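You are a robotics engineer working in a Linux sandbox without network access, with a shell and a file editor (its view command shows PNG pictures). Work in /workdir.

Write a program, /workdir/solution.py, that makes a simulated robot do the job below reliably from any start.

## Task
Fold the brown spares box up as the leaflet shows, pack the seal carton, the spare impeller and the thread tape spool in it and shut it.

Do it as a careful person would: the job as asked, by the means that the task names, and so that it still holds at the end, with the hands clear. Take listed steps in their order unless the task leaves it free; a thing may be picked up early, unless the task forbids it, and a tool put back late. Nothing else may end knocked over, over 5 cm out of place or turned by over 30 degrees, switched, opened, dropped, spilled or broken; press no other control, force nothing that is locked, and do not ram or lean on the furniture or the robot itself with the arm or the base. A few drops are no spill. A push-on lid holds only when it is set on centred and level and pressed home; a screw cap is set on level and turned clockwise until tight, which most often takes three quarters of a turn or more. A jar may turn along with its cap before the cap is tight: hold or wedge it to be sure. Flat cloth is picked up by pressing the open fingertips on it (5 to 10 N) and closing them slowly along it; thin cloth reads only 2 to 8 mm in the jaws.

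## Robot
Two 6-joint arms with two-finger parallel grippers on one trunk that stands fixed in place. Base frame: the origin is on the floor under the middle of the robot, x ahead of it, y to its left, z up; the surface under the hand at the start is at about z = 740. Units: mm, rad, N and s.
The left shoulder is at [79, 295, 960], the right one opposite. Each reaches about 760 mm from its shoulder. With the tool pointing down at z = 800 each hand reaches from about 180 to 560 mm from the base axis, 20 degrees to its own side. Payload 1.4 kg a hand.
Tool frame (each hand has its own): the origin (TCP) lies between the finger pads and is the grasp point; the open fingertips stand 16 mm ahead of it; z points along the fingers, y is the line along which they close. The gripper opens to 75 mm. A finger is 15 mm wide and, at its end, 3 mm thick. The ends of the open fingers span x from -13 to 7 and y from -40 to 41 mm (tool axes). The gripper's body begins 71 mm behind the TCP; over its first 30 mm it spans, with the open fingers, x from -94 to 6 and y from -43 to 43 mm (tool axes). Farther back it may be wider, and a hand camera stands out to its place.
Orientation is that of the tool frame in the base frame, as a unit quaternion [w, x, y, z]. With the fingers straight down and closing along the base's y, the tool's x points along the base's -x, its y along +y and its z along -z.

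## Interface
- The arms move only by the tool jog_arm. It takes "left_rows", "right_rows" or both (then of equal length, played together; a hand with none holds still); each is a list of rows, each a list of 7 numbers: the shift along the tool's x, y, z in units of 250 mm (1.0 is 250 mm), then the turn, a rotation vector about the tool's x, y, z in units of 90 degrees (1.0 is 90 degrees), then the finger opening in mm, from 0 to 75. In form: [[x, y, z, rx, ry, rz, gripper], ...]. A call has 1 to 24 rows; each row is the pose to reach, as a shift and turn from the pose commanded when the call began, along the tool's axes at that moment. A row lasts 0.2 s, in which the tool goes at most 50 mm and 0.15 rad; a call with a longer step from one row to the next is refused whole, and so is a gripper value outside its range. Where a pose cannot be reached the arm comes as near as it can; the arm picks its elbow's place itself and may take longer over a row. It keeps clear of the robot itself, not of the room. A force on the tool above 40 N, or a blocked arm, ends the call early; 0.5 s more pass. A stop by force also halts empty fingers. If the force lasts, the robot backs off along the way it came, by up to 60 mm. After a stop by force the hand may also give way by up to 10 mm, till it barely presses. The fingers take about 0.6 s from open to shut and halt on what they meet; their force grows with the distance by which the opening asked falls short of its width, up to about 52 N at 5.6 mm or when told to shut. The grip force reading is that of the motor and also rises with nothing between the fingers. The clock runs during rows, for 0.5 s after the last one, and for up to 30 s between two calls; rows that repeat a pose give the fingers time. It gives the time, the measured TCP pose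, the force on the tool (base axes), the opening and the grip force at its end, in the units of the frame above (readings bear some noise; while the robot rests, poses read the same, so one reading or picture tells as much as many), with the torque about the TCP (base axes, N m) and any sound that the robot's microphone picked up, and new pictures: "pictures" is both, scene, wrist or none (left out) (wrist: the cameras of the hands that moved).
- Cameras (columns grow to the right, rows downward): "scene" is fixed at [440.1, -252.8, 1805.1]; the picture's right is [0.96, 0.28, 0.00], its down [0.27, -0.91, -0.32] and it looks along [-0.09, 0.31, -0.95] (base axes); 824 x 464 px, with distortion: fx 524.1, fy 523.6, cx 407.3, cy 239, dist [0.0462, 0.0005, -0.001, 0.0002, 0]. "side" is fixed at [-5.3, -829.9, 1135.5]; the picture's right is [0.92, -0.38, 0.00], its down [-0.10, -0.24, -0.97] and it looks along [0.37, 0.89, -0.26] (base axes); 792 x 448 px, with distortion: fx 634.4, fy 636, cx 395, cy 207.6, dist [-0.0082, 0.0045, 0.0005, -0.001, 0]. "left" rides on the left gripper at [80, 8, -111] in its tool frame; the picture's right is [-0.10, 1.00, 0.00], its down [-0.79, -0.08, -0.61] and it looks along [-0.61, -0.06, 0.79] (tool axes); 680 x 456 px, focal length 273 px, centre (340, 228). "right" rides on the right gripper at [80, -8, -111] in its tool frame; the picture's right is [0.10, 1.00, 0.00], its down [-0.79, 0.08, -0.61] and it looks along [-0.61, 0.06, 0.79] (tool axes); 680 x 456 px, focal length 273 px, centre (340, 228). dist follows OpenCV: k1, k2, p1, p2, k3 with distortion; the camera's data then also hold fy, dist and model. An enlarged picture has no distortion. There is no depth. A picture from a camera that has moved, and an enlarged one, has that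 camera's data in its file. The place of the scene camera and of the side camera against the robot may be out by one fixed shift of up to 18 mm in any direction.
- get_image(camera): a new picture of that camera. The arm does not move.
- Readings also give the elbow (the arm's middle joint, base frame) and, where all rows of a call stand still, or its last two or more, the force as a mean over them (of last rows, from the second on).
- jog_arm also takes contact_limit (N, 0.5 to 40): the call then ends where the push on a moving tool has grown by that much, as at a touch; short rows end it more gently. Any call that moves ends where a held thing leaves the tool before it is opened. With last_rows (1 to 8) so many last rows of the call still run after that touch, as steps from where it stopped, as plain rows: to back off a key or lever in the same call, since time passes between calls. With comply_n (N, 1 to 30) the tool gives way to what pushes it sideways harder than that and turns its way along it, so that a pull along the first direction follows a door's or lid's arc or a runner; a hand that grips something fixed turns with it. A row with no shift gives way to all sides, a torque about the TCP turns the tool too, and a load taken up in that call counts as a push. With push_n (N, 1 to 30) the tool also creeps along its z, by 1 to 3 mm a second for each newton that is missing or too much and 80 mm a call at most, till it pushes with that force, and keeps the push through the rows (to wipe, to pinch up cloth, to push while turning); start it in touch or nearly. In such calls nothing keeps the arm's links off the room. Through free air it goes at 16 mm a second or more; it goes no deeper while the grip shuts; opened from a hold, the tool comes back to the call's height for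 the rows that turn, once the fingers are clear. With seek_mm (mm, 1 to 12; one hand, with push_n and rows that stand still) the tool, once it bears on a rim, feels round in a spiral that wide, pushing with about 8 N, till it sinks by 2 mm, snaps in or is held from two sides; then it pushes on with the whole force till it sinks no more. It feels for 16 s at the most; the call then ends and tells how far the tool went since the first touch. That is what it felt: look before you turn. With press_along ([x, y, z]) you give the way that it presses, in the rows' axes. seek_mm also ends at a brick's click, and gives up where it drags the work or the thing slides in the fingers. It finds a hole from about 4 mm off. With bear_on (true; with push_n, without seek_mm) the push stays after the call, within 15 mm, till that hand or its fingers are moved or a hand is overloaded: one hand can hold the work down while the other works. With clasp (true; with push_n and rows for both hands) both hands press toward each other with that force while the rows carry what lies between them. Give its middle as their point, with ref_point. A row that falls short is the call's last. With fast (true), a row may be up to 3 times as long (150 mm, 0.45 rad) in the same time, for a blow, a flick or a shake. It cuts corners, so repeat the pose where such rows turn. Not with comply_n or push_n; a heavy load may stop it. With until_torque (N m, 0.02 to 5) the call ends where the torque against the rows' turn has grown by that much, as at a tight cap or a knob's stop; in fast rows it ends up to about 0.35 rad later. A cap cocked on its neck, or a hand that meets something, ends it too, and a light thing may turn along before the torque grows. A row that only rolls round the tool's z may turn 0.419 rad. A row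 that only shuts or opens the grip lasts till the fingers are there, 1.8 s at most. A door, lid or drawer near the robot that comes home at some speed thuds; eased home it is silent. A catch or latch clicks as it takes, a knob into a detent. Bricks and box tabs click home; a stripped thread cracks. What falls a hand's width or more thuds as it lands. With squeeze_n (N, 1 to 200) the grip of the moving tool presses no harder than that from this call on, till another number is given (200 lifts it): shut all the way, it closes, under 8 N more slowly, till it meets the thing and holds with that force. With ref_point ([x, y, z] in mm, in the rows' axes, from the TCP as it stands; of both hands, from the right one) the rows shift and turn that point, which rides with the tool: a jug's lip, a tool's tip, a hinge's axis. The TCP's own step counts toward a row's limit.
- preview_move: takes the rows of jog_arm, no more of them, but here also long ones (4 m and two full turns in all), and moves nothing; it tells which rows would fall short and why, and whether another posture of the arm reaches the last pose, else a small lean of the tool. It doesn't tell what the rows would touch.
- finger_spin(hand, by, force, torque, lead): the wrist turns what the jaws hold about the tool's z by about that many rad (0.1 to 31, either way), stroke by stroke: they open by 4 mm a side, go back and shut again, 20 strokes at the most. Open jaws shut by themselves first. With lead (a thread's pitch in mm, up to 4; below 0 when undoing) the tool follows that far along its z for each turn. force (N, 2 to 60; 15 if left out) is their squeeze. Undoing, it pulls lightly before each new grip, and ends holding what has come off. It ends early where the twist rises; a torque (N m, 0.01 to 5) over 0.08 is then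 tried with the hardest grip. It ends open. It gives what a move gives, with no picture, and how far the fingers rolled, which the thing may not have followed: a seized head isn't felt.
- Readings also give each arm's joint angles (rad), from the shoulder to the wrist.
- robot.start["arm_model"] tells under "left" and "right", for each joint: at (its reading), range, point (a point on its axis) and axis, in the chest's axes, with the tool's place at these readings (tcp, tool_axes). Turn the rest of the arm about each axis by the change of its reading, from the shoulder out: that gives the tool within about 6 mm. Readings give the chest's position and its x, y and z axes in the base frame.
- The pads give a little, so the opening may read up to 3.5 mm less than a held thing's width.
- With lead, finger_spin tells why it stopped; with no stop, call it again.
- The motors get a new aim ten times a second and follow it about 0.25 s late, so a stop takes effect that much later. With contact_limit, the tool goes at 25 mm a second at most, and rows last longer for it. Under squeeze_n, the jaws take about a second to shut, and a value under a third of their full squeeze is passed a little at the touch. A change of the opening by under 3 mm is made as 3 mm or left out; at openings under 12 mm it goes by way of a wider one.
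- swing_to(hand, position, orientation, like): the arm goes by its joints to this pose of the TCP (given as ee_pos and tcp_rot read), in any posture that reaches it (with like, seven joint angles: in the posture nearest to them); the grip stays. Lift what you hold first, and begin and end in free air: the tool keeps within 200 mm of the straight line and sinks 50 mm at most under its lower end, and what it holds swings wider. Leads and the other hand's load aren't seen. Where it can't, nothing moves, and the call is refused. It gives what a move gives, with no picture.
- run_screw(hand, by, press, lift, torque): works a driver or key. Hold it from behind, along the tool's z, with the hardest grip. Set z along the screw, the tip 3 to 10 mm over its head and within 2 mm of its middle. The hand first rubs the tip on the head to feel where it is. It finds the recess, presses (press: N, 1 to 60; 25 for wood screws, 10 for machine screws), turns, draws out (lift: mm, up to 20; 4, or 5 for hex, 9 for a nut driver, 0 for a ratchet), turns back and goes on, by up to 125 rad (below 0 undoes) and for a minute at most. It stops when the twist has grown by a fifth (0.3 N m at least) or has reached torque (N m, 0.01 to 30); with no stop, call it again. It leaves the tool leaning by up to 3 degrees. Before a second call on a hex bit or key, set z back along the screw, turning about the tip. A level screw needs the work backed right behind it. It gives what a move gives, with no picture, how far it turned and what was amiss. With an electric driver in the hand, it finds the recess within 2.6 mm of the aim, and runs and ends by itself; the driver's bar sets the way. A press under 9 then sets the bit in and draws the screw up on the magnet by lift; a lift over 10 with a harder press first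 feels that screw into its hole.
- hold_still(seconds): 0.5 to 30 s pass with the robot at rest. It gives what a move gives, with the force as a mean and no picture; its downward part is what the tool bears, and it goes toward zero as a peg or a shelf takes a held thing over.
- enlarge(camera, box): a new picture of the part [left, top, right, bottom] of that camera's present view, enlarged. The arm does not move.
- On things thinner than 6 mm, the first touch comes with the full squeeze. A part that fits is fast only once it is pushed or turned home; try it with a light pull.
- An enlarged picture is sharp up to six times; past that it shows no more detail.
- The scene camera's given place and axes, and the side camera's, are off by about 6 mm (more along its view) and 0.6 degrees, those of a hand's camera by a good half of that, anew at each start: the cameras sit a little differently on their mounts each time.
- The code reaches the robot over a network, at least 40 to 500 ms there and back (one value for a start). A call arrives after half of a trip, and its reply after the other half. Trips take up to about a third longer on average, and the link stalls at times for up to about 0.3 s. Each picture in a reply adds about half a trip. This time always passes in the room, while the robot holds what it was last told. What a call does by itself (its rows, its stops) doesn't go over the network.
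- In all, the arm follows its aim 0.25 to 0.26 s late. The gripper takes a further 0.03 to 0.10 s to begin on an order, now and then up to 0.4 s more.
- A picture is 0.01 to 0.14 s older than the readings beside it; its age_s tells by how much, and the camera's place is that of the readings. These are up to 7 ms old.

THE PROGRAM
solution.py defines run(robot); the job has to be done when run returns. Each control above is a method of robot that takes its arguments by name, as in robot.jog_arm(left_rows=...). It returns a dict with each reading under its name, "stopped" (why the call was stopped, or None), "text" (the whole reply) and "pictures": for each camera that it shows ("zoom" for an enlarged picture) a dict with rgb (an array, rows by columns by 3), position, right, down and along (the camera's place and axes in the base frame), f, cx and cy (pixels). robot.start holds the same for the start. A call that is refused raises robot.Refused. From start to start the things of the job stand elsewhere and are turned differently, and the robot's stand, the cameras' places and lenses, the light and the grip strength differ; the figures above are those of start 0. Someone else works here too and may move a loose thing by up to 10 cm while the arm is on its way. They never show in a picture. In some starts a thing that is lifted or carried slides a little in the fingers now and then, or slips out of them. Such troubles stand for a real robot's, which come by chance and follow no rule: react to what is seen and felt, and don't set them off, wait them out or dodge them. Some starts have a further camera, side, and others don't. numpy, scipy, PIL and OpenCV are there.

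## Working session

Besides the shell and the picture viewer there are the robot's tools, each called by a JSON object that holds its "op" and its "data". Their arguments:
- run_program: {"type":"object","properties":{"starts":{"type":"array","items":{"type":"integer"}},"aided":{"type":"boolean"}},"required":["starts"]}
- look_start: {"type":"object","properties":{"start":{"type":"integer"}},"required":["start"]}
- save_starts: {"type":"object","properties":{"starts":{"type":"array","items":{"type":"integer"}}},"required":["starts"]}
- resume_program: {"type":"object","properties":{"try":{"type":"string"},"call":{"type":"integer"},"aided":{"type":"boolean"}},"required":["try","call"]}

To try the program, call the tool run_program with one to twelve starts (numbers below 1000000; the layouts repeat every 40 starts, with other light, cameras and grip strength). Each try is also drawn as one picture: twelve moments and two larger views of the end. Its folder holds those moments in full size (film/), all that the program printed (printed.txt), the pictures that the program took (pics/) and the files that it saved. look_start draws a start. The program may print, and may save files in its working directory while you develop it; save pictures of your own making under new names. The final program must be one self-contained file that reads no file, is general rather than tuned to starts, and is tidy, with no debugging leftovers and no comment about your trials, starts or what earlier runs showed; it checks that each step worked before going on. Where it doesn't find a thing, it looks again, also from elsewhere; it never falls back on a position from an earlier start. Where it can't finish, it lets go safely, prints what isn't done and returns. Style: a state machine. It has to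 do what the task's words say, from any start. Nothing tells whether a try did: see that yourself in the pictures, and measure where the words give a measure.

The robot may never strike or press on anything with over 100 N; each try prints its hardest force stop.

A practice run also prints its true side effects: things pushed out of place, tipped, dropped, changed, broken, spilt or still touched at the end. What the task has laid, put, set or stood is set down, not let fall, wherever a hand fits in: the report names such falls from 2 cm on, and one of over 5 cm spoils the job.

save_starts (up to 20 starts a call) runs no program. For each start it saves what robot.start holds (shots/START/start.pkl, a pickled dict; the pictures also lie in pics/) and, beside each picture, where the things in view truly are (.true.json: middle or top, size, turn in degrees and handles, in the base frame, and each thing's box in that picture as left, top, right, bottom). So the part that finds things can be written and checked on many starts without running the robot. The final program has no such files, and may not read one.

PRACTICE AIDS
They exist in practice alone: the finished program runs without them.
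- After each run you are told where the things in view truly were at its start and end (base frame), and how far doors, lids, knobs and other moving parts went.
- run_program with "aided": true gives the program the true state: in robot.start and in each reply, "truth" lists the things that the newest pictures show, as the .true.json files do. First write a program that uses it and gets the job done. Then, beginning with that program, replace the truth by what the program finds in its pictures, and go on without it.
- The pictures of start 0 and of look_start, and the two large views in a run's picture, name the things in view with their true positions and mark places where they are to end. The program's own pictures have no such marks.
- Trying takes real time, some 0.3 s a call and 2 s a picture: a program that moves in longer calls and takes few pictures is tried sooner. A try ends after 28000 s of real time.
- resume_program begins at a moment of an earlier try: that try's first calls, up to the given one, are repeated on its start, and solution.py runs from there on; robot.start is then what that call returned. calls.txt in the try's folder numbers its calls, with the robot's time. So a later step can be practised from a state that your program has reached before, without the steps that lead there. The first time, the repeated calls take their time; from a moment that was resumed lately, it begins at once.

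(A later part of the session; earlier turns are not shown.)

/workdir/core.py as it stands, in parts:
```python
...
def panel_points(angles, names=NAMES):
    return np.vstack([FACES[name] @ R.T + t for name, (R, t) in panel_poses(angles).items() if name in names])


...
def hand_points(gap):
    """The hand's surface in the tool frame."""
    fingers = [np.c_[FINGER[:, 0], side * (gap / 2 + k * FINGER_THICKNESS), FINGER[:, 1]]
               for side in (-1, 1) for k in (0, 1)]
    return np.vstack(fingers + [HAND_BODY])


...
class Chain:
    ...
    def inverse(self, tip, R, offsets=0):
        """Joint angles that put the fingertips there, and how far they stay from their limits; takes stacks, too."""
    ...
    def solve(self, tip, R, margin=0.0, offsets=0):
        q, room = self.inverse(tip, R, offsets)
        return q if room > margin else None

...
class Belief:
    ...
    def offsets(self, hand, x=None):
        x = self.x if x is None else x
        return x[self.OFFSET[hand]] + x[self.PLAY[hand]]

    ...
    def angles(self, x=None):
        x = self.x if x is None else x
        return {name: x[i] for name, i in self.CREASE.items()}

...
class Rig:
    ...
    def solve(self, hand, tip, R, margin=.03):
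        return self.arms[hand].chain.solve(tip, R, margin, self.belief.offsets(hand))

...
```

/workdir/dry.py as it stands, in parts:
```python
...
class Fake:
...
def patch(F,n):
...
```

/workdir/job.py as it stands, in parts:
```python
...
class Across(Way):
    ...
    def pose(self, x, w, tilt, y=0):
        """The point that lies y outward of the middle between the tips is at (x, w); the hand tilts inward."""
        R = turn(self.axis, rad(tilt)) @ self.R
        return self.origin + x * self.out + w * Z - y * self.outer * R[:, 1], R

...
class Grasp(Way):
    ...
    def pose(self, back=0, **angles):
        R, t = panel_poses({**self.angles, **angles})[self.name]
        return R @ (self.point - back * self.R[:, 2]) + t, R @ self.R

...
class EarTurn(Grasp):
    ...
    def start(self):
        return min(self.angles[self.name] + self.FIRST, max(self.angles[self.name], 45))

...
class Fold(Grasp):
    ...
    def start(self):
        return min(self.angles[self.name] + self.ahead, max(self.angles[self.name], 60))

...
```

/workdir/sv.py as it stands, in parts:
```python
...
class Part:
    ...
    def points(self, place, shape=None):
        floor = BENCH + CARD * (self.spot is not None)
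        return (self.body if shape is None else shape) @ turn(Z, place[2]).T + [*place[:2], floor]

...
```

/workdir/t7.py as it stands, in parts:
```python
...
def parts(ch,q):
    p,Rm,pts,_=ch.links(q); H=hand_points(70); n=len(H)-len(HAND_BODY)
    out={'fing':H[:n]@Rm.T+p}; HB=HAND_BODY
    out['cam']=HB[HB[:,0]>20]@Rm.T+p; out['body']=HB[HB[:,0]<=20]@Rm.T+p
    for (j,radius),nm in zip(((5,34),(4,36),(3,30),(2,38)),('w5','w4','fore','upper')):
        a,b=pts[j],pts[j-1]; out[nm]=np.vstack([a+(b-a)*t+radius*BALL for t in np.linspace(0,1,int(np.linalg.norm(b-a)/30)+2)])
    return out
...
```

```bash
cd /workdir && cat runs/109_start135/log.txt | cut -c1-230
```

```text
== BACK_WALL call 419 t=837 box (419,23,14)
slide left ('L', 1, 0) [440.   0.] 353.96
 seen {} {'B': -0.2, 'R': 89.1} [436, -4] -7.0
plan left ('wall', 0, -1, 18) None
 tipped 89 [1.1 1.  2.8] {'LB': 89.4, 'B': 87.8, 'RB': 89.5} [445, 63] -6.0 tilt 88 808.0 [  1.1  93.7 134.2] F[-1.3  0.7  3.8] g9.0/50.5
  # 442 left hand out of reach, approached as far as the arm can: row 7 (row 7: joint 5 at its end (1 is at the shoulder); short by 8.0 mm and 0.0 rad)
While raising the back wall: a move was stopped: out of reach.
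== RECOVER call 442 t=894 box (438,-0,-6)
  (look003 scene 0.00)
  (look004 left 0.00)
  (look005 right 0.00)
== BACK_WALL call 454 t=927 box (424,55,-6)
slide left ('L', 1, 0) [440.   0.] -6.38
 seen {} {'LB': 87.2, 'B': 40.4, 'RB': 87.0} [439, 18] -6.0 tilt 40 785.0
plan left ('wall', 0, -1, 18) None
 tipped 89 [0.6 0.7 2.1] {'LB': 89.5, 'B': 88.5, 'RB': 89.5} [445, 69] -5.0 tilt 88 808.0 [  0.6  93.5 133.6] F[-1.1 -1.1  5.5] g8.6/52.0
 tipped 0 [-0.9  0.3 -0.1] {'LB': 87.0, 'B': 40.6, 'T': 81.5, 'RB': 86.9} [435, 3] -5.0 [ -0.9 -62.7  29.9] F[-2.8  3.4  1. ] g8.6/51.9
 seen {'B': '39+-1.4'} {} [435, 2] -5.0
== BACK_WALL call 483 t=989 box (438,5,-5)
== WINGS call 483 t=989 box (438,5,-5)
slide right ('L', -1, 0) [500.   0.] 25.36
 seen {} {} [495, -3] 25.0
plan left ('LW', -1, 46) ('wall', 0, -1, 18)
 before 39.14 0.35 0.88 {} [495, -3] 25.0 [-141.5  177.2  147.7] F[-0.2 -0.5 -0.1] g74.9/0.1 hold 6.6
  settle [-1.8  0.5 -0.8] -> [ 1.  -1.5  0.2] 2 calls; trim [-0.8  0.4 -4.3  0.   0.   0. ]
 astride {} [495, -3] 25.0 [-106.9  159.5  102.9] F[ 0.7 -0.6 -0.5] g74.9/0.1 hold 5.7
 closed [-1.3 -5.7  2. ] {'LW': 34.5, 'lid': -2.6} [495, -4] 25.0 [-108.4  155.6  104.7] F[ 0.2 -1.1 -0.9] g2.2/52.3 hold 5.4
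 held [ 1.6 -1.6  0.4] {'LW': 147.7, 'lid': -1.7} [496, -2] 24.0 [-53.8 161.1 101.4] F[-1.8 -0.  -0.5] g2.2/51.9 hold 6.4
 seen {'LW': '90+-1.0'} {'LW': 87.9, 'lid': 0.0} [496, -2] 24.0
== WINGS call 526 t=1078 box (497,3,25)
slide right ('L', 1, 0) [500.   0.] 55.08
 seen {} {} [499, -8] 55.0
plan left ('RW', 1, 46) ('wall', -45, -1, 18)
 before 39.64 0.25 -0.15 {} [499, -8] 55.0 [142.9 178.6 150.5] F[-2.2  1.1 -0.1] g74.6/0.1 hold 4.7
 astride {} [499, -8] 55.0 [106.7 161.5 103.2] F[ 0.5 -0.6  0.8] g74.6/0.0 hold 5.8
  # 552 stopped in row 11 (left hand): the held thing left the tool; the commanded pose is now the measured one
 closed [-2.3  1.  -1.1] {'lid': -1.7, 'RW': 34.2} [500, -8] 55.0 [105.1 161.7 102. ] F[-0.8  0.9 -0.7] g1.9/51.6 hold 6.5
 held [2.6 3.3 0.4] {'lid': -0.2, 'RW': 149.9} [498, -8] 56.0 [ 58.  165.1 102.2] F[ 1.1 -2.5 -0.5] g1.9/52.0 hold 6.9
 seen {'RW': '89+-4.0'} {'lid': -1.8, 'RF': 89.6, 'RW': 89.0} [498, -7] 55.0
== WINGS call 567 t=1162 box (498,-1,56)
plan right ('flap', 1, 32) None
 before 42.45 -0.78 -1.13 {'B': 42.1} [498, -7] 55.0 [-34.3 255.9 175. ] F[-0.1  0.4  0.5] g74.9/0.0
  settle [-1.  -1.1  0.7] -> [-1.  -1.1  0.7] 0 calls; trim [0. 0. 0. 0. 0. 0.]
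 astride {} [498, -7] 55.0 [ -1.5 217.2 141.8] F[-1.1  0.1  0.4] g74.9/0.0
 closed [ 0.3  0.  -0.4] {'lid': 0.1, 'flap': 6.1} [498, -8] 55.0 [  0.3 217.1 140.7] F[-1. -1.  0.] g1.9/52.0
 held [-0.1 -0.4  0.4] {'B': 38.6, 'lid': 2.8, 'flap': 121.6} [494, -11] 54.0 tilt 16 760.0 [ -0.1 205.5  88.9] F[0.4 0.3 0.1] g1.9/52.2
 seen {'flap': '74+-0.9'} {'B': 40.7, 'lid': 0.2, 'flap': 72.2} [498, -13] 54.0
== WINGS call 592 t=1209 box (497,-8,55)
== PACK call 592 t=1209 box (497,-8,55)
plan right ('spare impeller', 195, 24, array([-5,  9]), array([-5. , 19.5]), np.float64(8.6), np.float64(8.6)) None
  straddle [-1.3 -0.1 -2.7] True [-2.4  1.3  1.1]
 picked spare impeller [ 545.9 -189.4] 180 24 true [546.0, -197.0, 751.0] yaw -108.0 tilt 0 inbox [-127.2 -148.6   11. ] {} [498, -13] 54.0 [-119.6 -147.5    0.1] F[-0.7  1.   3.7] g50.9/17.2
  lower 45 [ 0.  -0.3 -0.8]
  lower 28 [-0.3 -0.6  0.3]
  lower 5 [ 0.2 -0.8  1.1]
 put spare impeller [-5.  19.5  0. ] true [482.0, -3.0, 760.0] yaw -38.0 tilt 1 inbox [-5.3 15.5 20. ] {} [498, -13] 54.0 [ 1.7 19.6 11.1] F[ 0.  -1.2  0.8] g50.9/17.4
 packed spare impeller [-2.8 18.2  0. ] true [482.0, -3.0, 754.0] yaw -39.0 tilt 0 inbox [-5.3 15.5 14. ] {} [498, -13] 54.0
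== PACK call 630 t=1251 box (498,-8,55)
plan right ('seal carton', 180, 15, array([-55,   0]), array([-53. , -11.5]), np.float64(9.5), np.float64(6.2)) None
  settle [-0.  -1.7 -0.4] -> [-0.  -1.7 -0.4] 0 calls; trim [0. 0. 0. 0. 0. 0.]
  straddle [-0.9 -1.3  1. ] True [ 0.3  2.9 -0.1]
 picked seal carton [ 329.6 -174.7] 180 15 true [326.0, -178.0, 752.0] yaw -99.0 tilt 0 inbox [-238.2   42.9   12. ] {} [498, -13] 54.0 [-231.7   38.8    2.6] F[-0.7 -0.   7. ] g54.4/19.9
  lower 45 [-0.3  0.6 -1. ]
  settle [-2.   1.3  1.7] -> [-2.3 -0.4  0.1] 6 calls; trim [ 0.5 -3.5 -2.9 -0.1 -3.6  0. ]
  lower 28 [-1.7  1.6  0. ]
  lower 5 [1.5 0.2 2.3]
 put seal carton [-53.  -11.5   0. ] true [475.0, -64.0, 755.0] yaw -35.0 tilt 0 inbox [-59.1 -13.9  15. ] {} [498, -13] 54.0 [-50.6 -11.1   3.5] F[-0.5  0.6  0. ] g54.4/19.7
 packed seal carton [-53.  -11.5   0. ] true [476.0, -66.0, 755.0] yaw -36.0 tilt 0 inbox [-60.1 -15.9  15. ] {} [499, -15] 55.0
== PACK call 670 t=1298 box (497,-8,55)
slide right ('L', 1, 0) [480.   0.] 55.3
 seen {} {} [479, -7] 55.0
plan right ('thread tape spool', 180, 24, array([50, -2]), array([ 44., -12.]), np.float64(8.0), np.float64(3.5)) None
  straddle [-0.9 -0.3  0.2] True [-108.9  -21.1   48.5]
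 picked thread tape spool [ 397.1 -339. ] 90 24 true [391.0, -341.0, 749.0] yaw 55.0 tilt 0 inbox [-329.4 -121.2    9. ] {} [479, -7] 55.0 [-328.4 -126.6    2.3] F[0.2 2.1 4. ] g52.2/18.6
  lower 45 [ 0.3 -0.8 -0.6]
While packing the parts: something keeps the hand from coming down into the box.
== RECOVER call 709 t=1364 box (479,-2,55)
== PACK call 720 t=1396 box (481,-2,55)
plan right ('thread tape spool', 180, 24, array([50, -2]), array([ 44., -12.]), np.float64(8.0), np.float64(3.5)) None
  straddle [-0.  -0.7  0.4] True [-111.1  -23.5   49.4]
 picked thread tape spool [ 397.7 -338.4] 90 24 true [394.0, -340.0, 749.0] yaw 55.0 tilt 0 inbox [-327.1 -120.9    9. ] {} [479, -7] 55.0 [-326.3 -126.2    2.4] F[0.9 0.8 5.3] g52.2/19.9
  lower 45 [1.  0.4 0.9]
  settle [1.5 1.3 8.3] -> [-0.9  1.3 -0.8] 6 calls; trim [-0.5 -3.5 -5.6 -0.9 -1.4  0. ]
  lower 28 [ 0.5  1.5 -0.8]
  lower 5 [ 0.6 -0.3  2.5]
 put thread tape spool [ 44. -12.   0.] true [515.0, 20.0, 755.0] yaw -160.0 tilt 1 inbox [ 38.1 -15.6  15. ] {} [479, -7] 55.0 [ 47.8 -12.7   7.2] F[-0.2 -1.6  0.9] g52.2/19.2
 packed thread tape spool [ 44.  -14.4   0. ] true [517.0, 19.0, 752.0] yaw -160.0 tilt 0 inbox [ 38.4 -17.8  12. ] {'B': 39.8} [483, -9] 54.0
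== PACK call 764 t=1450 box (481,-2,55)
== SHUT call 768 t=1461 box (481,-2,55)
slide right ('L', -1, 0) [360.  80.] 345.25
 seen {} {} [360, 70] -16.0
plan left ('shut', -1, 12, -25) ('wall', 0, -1, -15)
 lid [ 88.   0. -35.  75.] [ 0.3 -2.3  0.2] {'B': 85.7, 'lid': 4.6, 'RB': 89.3} [360, 70] -16.0 [-24.7  40.8 171.1] F[2.2 1.  0.3] g74.9/0.3 hold 5.8
 lid [ 90.  12. -40.  75.] [-0.2  0.1 -0.2] {'B': 90.4, 'lid': 10.0} [360, 70] -16.0 [-25.2  21.  171.6] F[0.3 1.9 0.6] g74.9/0.4 hold 5.6
 lid [ 90.  12. -40.  56.] [ 0.3 -1.   0.7] {'I': 99.7, 'lid': 10.9} [360, 70] -16.0 [-24.7  27.3 166.5] F[-0.9 -0.4  1.4] g55.7/0.6 hold 5.3
 lid [ 90.  12. -31.  46.] [ 0.  -5.2  3.5] {'lid': 13.3, 'flap': 83.8} [360, 70] -16.0 [-25.   24.6 163.2] F[-0.5  1.2  0.2] g46.1/0.5 hold 6.1
 lid [ 90.  12. -21.  34.] [ -0.3 -10.5   5.1] {'lid': 16.9, 'flap': 101.0} [360, 70] -16.0 [-25.3  23.  159.1] F[0.2 0.4 2.6] g33.6/0.2 hold 6.6
 lid [ 90.   13.  -19.   27.4] [ -0.1 -10.6   5.5] {'flap': 112.2} [360, 70] -16.0 [-25.1  24.2 157.6] F[ 1.5 -0.1  3. ] g28.8/1.3 hold 5.4
 lid [90.  44.  12.  27.4] [  0.8 -10.7  -0.8] {'LB': 89.6, 'T': 80.5, 'I': 98.6, 'lid': 49.7, 'flap': 116.2} [360, 70] -16.0 [-24.2 -20.6 121.3] F[-1.5 -1.2  2.2] g26.2/3.0
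 lid [89.  74.  40.  27.4] [-1.  -3.2 -6.4] {'B': 86.8, 'lid': 81.9, 'flap': 114.8} [361, 75] -15.0 [-26.  -34.5  70.6] F[-1.9  0.7  1. ] g26.2/3.2
 lid [90. 74. 25. 44.] [-1.4  4.2 -2.9] {'lid': 78.8, 'flap': 94.9} [361, 75] -15.0 [-26.4 -37.7  72.4] F[ 1.9 -0.7  0.2] g44.2/0.7
 lid [90. 76.  5. 58.] [-0.9  3.  -0.9] {} [360, 73] -15.0 [-25.9 -48.3  78.1] F[0.8 0.5 1.3] g58.6/0.5
 lid [90. 93.  0. 60.] [-0.3  2.   2. ] {'LB': 90.6, 'B': 89.6, 'lid': 92.3, 'flap': 87.8} [360, 73] -15.0 [-25.3 -53.4  56.6] F[ 0.2 -0.   1.6] g58.6/0.4
 pressed {'LB': 89.5, 'lid': 94.3, 'flap': 85.6} [360, 73] -15.0 [-24.8 -52.9  55.8] F[-0.9  0.  10.8] g58.6/0.0
 seen {'B': '88+-1.1', 'lid': '94+-3.0', 'flap': '86+-3.0'} {'B': 87.8} [360, 73] -15.0
== SHUT call 835 t=1570 box (361,75,-14)
The box is folded, packed and shut.
```

View /workdir/runs/109_start135/film.png

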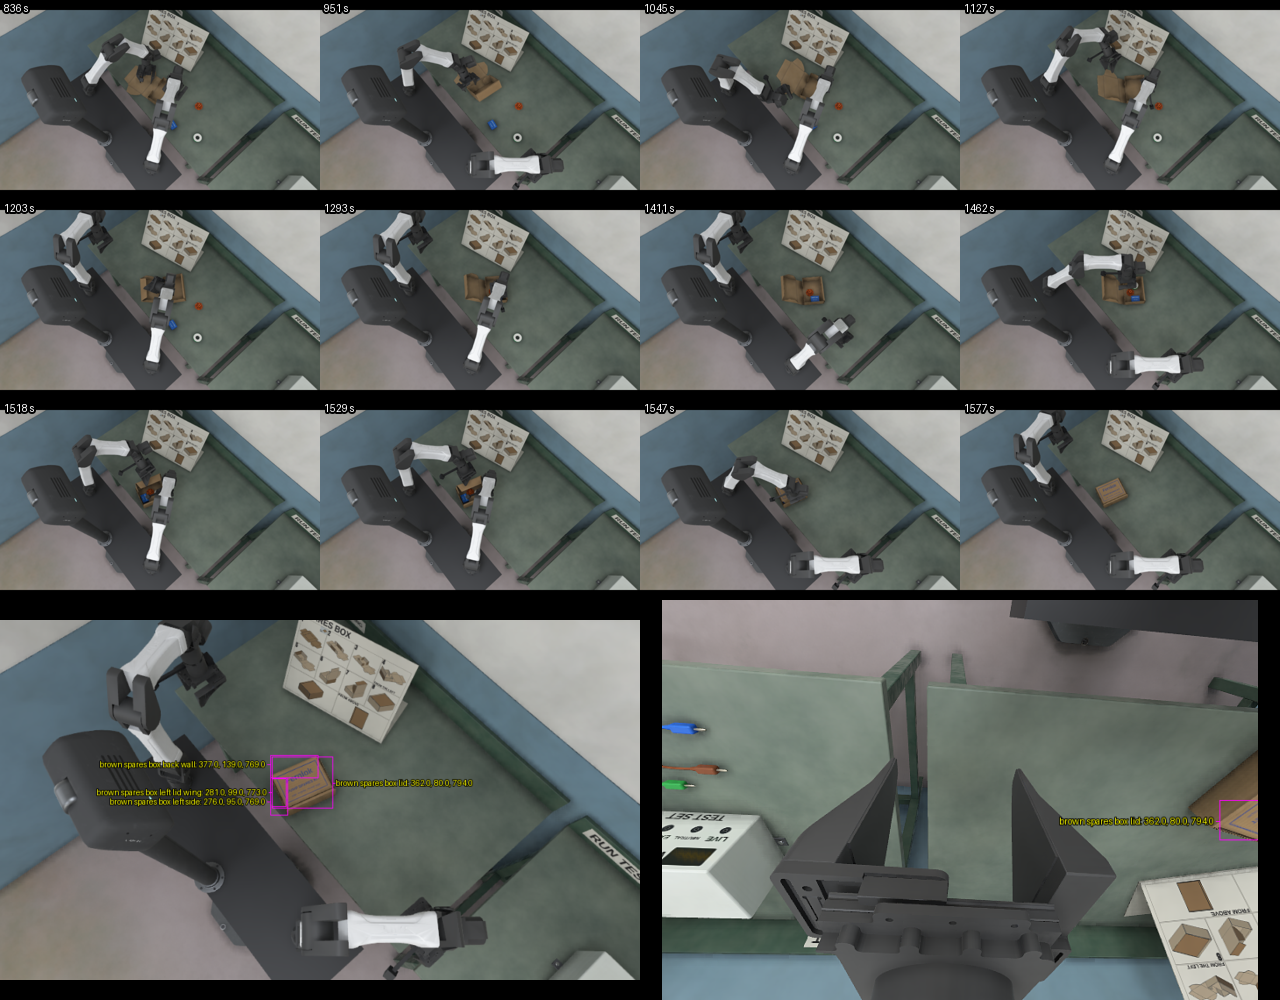

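```bash
cd /workdir; grep -nE "^(70[0-9]|75[0-9]|74[5-9])\b" runs/109_start135/calls.txt | cut -c1-220 | head -40; head -3 runs/109_start135/calls.txt | cut -c1-200; ls runs/109_start135/pics | tail -30; sed -n 1,80p dev.py
```

```text
700:700 1345.7 s jog_arm
701:701 1347.4 s jog_arm
702:702 1353.0 s jog_arm
703:703 1357.2 s jog_arm
704:704 1358.5 s jog_arm
705:705 1359.7 s jog_arm
706:706 1360.9 s jog_arm
707:707 1362.4 s jog_arm
708:708 1364.4 s jog_arm
709:709 1364.5 s get_image
745:745 1433.3 s jog_arm
746:746 1434.3 s jog_arm
747:747 1435.3 s jog_arm
748:748 1436.2 s jog_arm
749:749 1437.8 s jog_arm
750:750 1439.2 s jog_arm
751:751 1440.1 s jog_arm
752:752 1441.1 s jog_arm
753:753 1442.0 s jog_arm
754:754 1443.0 s jog_arm
755:755 1444.0 s jog_arm
756:756 1444.9 s jog_arm
757:757 1445.0 s get_image
758:758 1445.1 s get_image
759:759 1446.7 s jog_arm
1 0.8 s swing_to
2 6.2 s jog_arm
3 7.2 s jog_arm
862_scene.json
862_scene.png
863_side.json
863_side.png
865_scene.json
865_scene.png
866_side.json
866_side.png
868_scene.json
868_scene.png
869_side.json
869_side.png
871_scene.json
871_scene.png
872_side.json
872_side.png
874_scene.json
874_scene.png
875_side.json
875_side.png
878_scene.json
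878_scene.png
879_side.json
879_side.png
881_left.json
881_left.png
882_scene.json
882_scene.png
883_side.json
883_side.png
from core import *
import pickle,glob
np.set_printoptions(precision=1,suppress=True,linewidth=200)
SH={'left side':'L','right side':'R','front wall':'F','wall top':'T','inner wall':'I','back wall':'B','lid':'lid','lid flap':'flap','left front ear':'LF','right front ear':'RF','left back ear':'LB','right back ear':'RB','left lid wing':'LW','right lid wing':'RW'}
def things(r):
    t=r['truth']; t=t['things'] if isinstance(t,dict) else t
    return {x['name']:x for x in t}
class Dev:
    """truth helpers"""
    def __init__(s,rig,aided=True): s.rig=rig; s.ang={}; s.said={}; s.n=0; s.th={}; s.cams={}; s.aided=aided
    def upd(s):
        for cam in('scene','side'):
            try: r=s.rig.robot.get_image(camera=cam)
            except Exception: continue
            s.cams[cam]=r['pictures'][cam]; d=things(r); s.th.update(d)
            for n,x in d.items():
                if 'now' in x and n[17:] in SH: s.ang[SH[n[17:]]]=round(x['now'],1)
    def loc(s,p): Rb,tb=s.rig.belief.box(); return Rb.T@(p-tb)
    def say(s,t,h=None,pic=None):
        s.upd(); Rb,tb=s.rig.belief.box()
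        for n in('seal carton','spare impeller','thread tape spool'):
            if n in s.th and n in t: x=s.th[n]; t+=f" true {x['centre']} yaw {x['yaw']} tilt {x['tilt']} inbox {s.loc(np.array(x['centre']))}"
        ch={k:v for k,v in s.ang.items() if abs(v-s.said.get(k,0))>.9}; s.said.update(ch); b=s.th['brown spares box']; Rb=s.rig.belief.box()[0]
        a=s.rig.arms.get(h); snd=[l for l in s.rig.reply['text'].split('\n') if 'sound' in l or 'heard' in l]
        print(t,ch,[int(x) for x in b['centre'][:2]],b['yaw'],*(['tilt',b['tilt'],b['centre'][2]] if b['tilt'] else []),*([f"{s.loc(s.rig.tip(h)[0])} F{Rb.T@a.felt} g{a.gap}/{a.squeeze}"] if h else []),*([f'hold {s.rig.arms[other(h)].felt[2]}'] if h and s.rig.arms[other(h)].force.any() else []))
        if pic: s.pic(*pic)
    def pic(s,at=(0,0,30),half=130,cam='side'):
        Rb,tb=s.rig.belief.box(); P=s.cams[cam]; d=Rb@np.array(at,float)+tb-P['position']; z=d@P['along']; u=P['cx']+P['f']*(d@P['right'])/z; v=P['cy']+P['f']*(d@P['down'])/z
        w=half*P['f']/z; H,W=P['rgb'].shape[:2]; hh=w*H/W; u=np.clip(u,w,W-w); v=np.clip(v,hh,H-hh)
        r=s.rig.robot.enlarge(camera=cam,box=[int(u-w),int(v-hh),int(u+w),int(v+hh)]); cv2.imwrite(f'e{s.n:02d}_{cam}.png',r['pictures']['zoom']['rgb'][...,::-1]); s.n+=1
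    def fit(s,v=None):
        v=v or s.rig.last_view; im=np.clip(v.rgb[...,::-1]*(110/v.rgb.mean())**.7,0,255).astype('u1'); im[v.hidden>0]//=2
        if hasattr(v,'fit'):
            for u,g in zip(*v.fit[1:]): cv2.circle(im,tuple(u.round().astype(int).tolist()),1,(0,255,255) if g else (0,0,255),-1)
        cv2.imwrite(f'e{s.n:02d}_fit.png',im); s.n+=1
    def seed(s):
        b=s.th['brown spares box']; B=s.rig.belief; B.renew(B.BOX,[*b['centre'][:2],rad(b['yaw'])],[2,2,.01]); B.expect(.5,**s.ang)
        for n in('seal carton','spare impeller','thread tape spool'):
            if n in s.th: s.rig.obstacles[n]=shell([-28,-28,-12],[28,28,12])+s.th[n]['centre']
    def leaflet(s,c,yaw): P=shell([-210,-96,-133],[210,96,133],8); P=np.array([(x,-96+192*t,-133+266*t) for x in range(-210,211,14) for t in np.linspace(0,1,24)]); s.rig.obstacles['leaflet']=P@turn(Z,rad(yaw)).T+c
    def save(s,name):
        r=s.rig; print('SAVE',name,'call',r.robot.n); rob=r.robot; r.robot=None; lv=r.__dict__.pop('last_view',None); rp=r.reply; r.reply={k:v for k,v in rp.items() if k!='pictures'}
        pickle.dump((r,rob.n,s.ang,s.th,s.said),open(f'/workdir/state/{name}.pkl','wb')); r.robot=rob; r.last_view=lv
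class Count:
    def __init__(s,robot,n=0): s.robot=robot; s.n=n; s.start=robot.start; s.Refused=robot.Refused
    def __getattr__(s,k):
        f=getattr(s.robot,k)
        def g(**kw):
            s.n+=1; r=f(**kw)
            odd=[l for l in r.get('text','').split('\n') if l and not l.startswith(('left_','right_','chest','time','left joints','right joints','stops so far'))] if k not in('get_image','enlarge') and type(s.robot).__name__!='Fake' else []
            if odd: print('  #',s.n,' | '.join(odd)[:260])
            return r
        return g
_see=Belief.see_box; _n=[0]
def see_box(self,view,*a,**k):
    before=pickle.dumps(self); f=_see(self,view,*a,**k)
    if DUMP[0] and getattr(view,'dumped',0)==0:
        view.dumped=1; v=object.__new__(View); v.__dict__={k:x for k,x in view.__dict__.items() if k not in('brown','red','light','blue','card','fit')}
        if f<.9: pickle.dump((before,v,f),open(f'look{_n[0]:03d}{"" if f else "X"}.pkl','wb')); print(f'  (look{_n[0]:03d} {view.camera} {f:.2f})')
        _n[0]+=1
    return f
DUMP=[False]; Belief.see_box=see_box
def load_look(fn):
    b,v,f=pickle.load(open(fn,'rb')); w=View(dict(rgb=v.rgb,right=v.axes[0],down=v.axes[1],along=v.axes[2],position=v.place,f=1,cx=0,cy=0),v.camera); w.__dict__.update(v.__dict__); b=pickle.loads(b); w.hide_shelf(*b.camera(w)); return b,w,f
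def draw(v):
    im=np.clip(v.rgb[...,::-1]*(110/v.rgb.mean())**.7,0,255).astype('u1'); im[v.hidden>0]//=2
    if hasattr(v,'fit'):
        for u,g in zip(*v.fit[1:]): cv2.circle(im,tuple(u.round().astype(int).tolist()),1,(0,255,255) if g else (0,0,255),-1)
    return im

def remask(v,gap=None):
    pass

_settle=Rig.settle
def settle(self,hand,*a,**k):
    arm=self.arms[hand]; n=self.robot.n; e=lambda: self.tip(hand)[0]-arm.chain.tip(self.aim(hand))[0]
    e0=e(); _settle(self,hand,*a,**k)
    if DUMP[0] and np.linalg.norm(e())>1.6: print('  settle',e0,'->',e(),self.robot.n-n,'calls; trim',arm.trim*1e3)
Rig.settle=settle
```

```bash
cd /workdir && cat > t_low.py <<'EOF'
from dry import *
F=Fake(15); patch(F,15)
J,d=start(F,'/workdir/runs/109_start135/s720.pkl',aided=False,dump=False)
ang=J.belief.angles(); print({k:round(v) for k,v in ang.items()})
part=J.scout.parts[2]; others=[p.points(p.spot)[:, :2] for p in J.scout.parts if p.spot is not None]
way=Put(part,180,24,HANDS,others); print(way.label)
R,t=J.belief.box(); ch=J.rig.arms['right'].chain
for up in (67,45,37,28,5):
    tip,Rt=way.pose(up); q=ch.solve(R@tip+t,R@Rt)
    P=(hand_points(52)-TIP*Z)@Rt.T+tip
    out={}
    for n in NAMES:
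        dd,i=cKDTree(panel_points(ang,[n])).query(P); k=dd.argmin()
        if dd[k]<15: out[n]=(round(dd[k],1),P[k].round())
    print(up,deg(q).round(),ch.inverse(R@tip+t,R@Rt,J.belief.offsets('right'))[1].round(2),out)
EOF
python t_low.py; grep -h -B3 "keeps the hand" runs/*/log.txt | cut -c1-200 | tail -40
```

```text
{'base': 0, 'R': 90, 'L': 88, 'RB': 88, 'RF': 88, 'LB': 88, 'LF': 89, 'F': 89, 'T': 71, 'I': 101, 'B': 41, 'lid': -1, 'flap': 73, 'RW': 89, 'LW': 88}
('thread tape spool', 180, 24, array([50, -2]), array([ 44., -12.]), np.float64(8.0), np.float64(3.5))
67 [ 36.  63.  45.  50.  82. -18.] 0.28 {}
45 [ 36.  63.  48.  45.  82. -18.] 0.34 {}
37 [ 36.  64.  49.  44.  82. -18.] 0.36 {}
28 [ 36.  64.  50.  43.  82. -18.] 0.38 {}
5 [ 36.  66.  52.  39.  82. -18.] 0.42 {'base': (np.float64(6.6), array([48., 24.,  8.])), 'R': (np.float64(11.8), array([75., 24., 59.])), 'T': (np.float64(14.1), array([ 22., -49.,  67.])), 'I': (np.float64(14.0), array([ 24., -47.,  61.]))}
 picked spare impeller [ 366.9 -423.7] 90 24 true [389.0, -414.0, 751.0] yaw 49.0 tilt 0 inbox [-220.7 -509.8   11. ] {} [428, 150] 21.0 [-248.3 -513.1    3.2] F[0.5 0.  6.8] g50.8/16.5
  settle [-3.4  0.5  1.6] -> [2.7 1.1 5.7] 6 calls; trim [  0.9 -14.9   2.2 -10.4  -0.    0. ]
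  lower 45 [2.9 0.1 5.7]
While packing the parts: something keeps the hand from coming down into the box.
--
  straddle [-0.9 -0.3  0.2] True [-108.9  -21.1   48.5]
 picked thread tape spool [ 397.1 -339. ] 90 24 true [391.0, -341.0, 749.0] yaw 55.0 tilt 0 inbox [-329.4 -121.2    9. ] {} [479, -7] 55.0 [-328.4 -126.6    2.3] F[0.2 2.1 4. ] g52.2/18.6
  lower 45 [ 0.3 -0.8 -0.6]
While packing the parts: something keeps the hand from coming down into the box.
```

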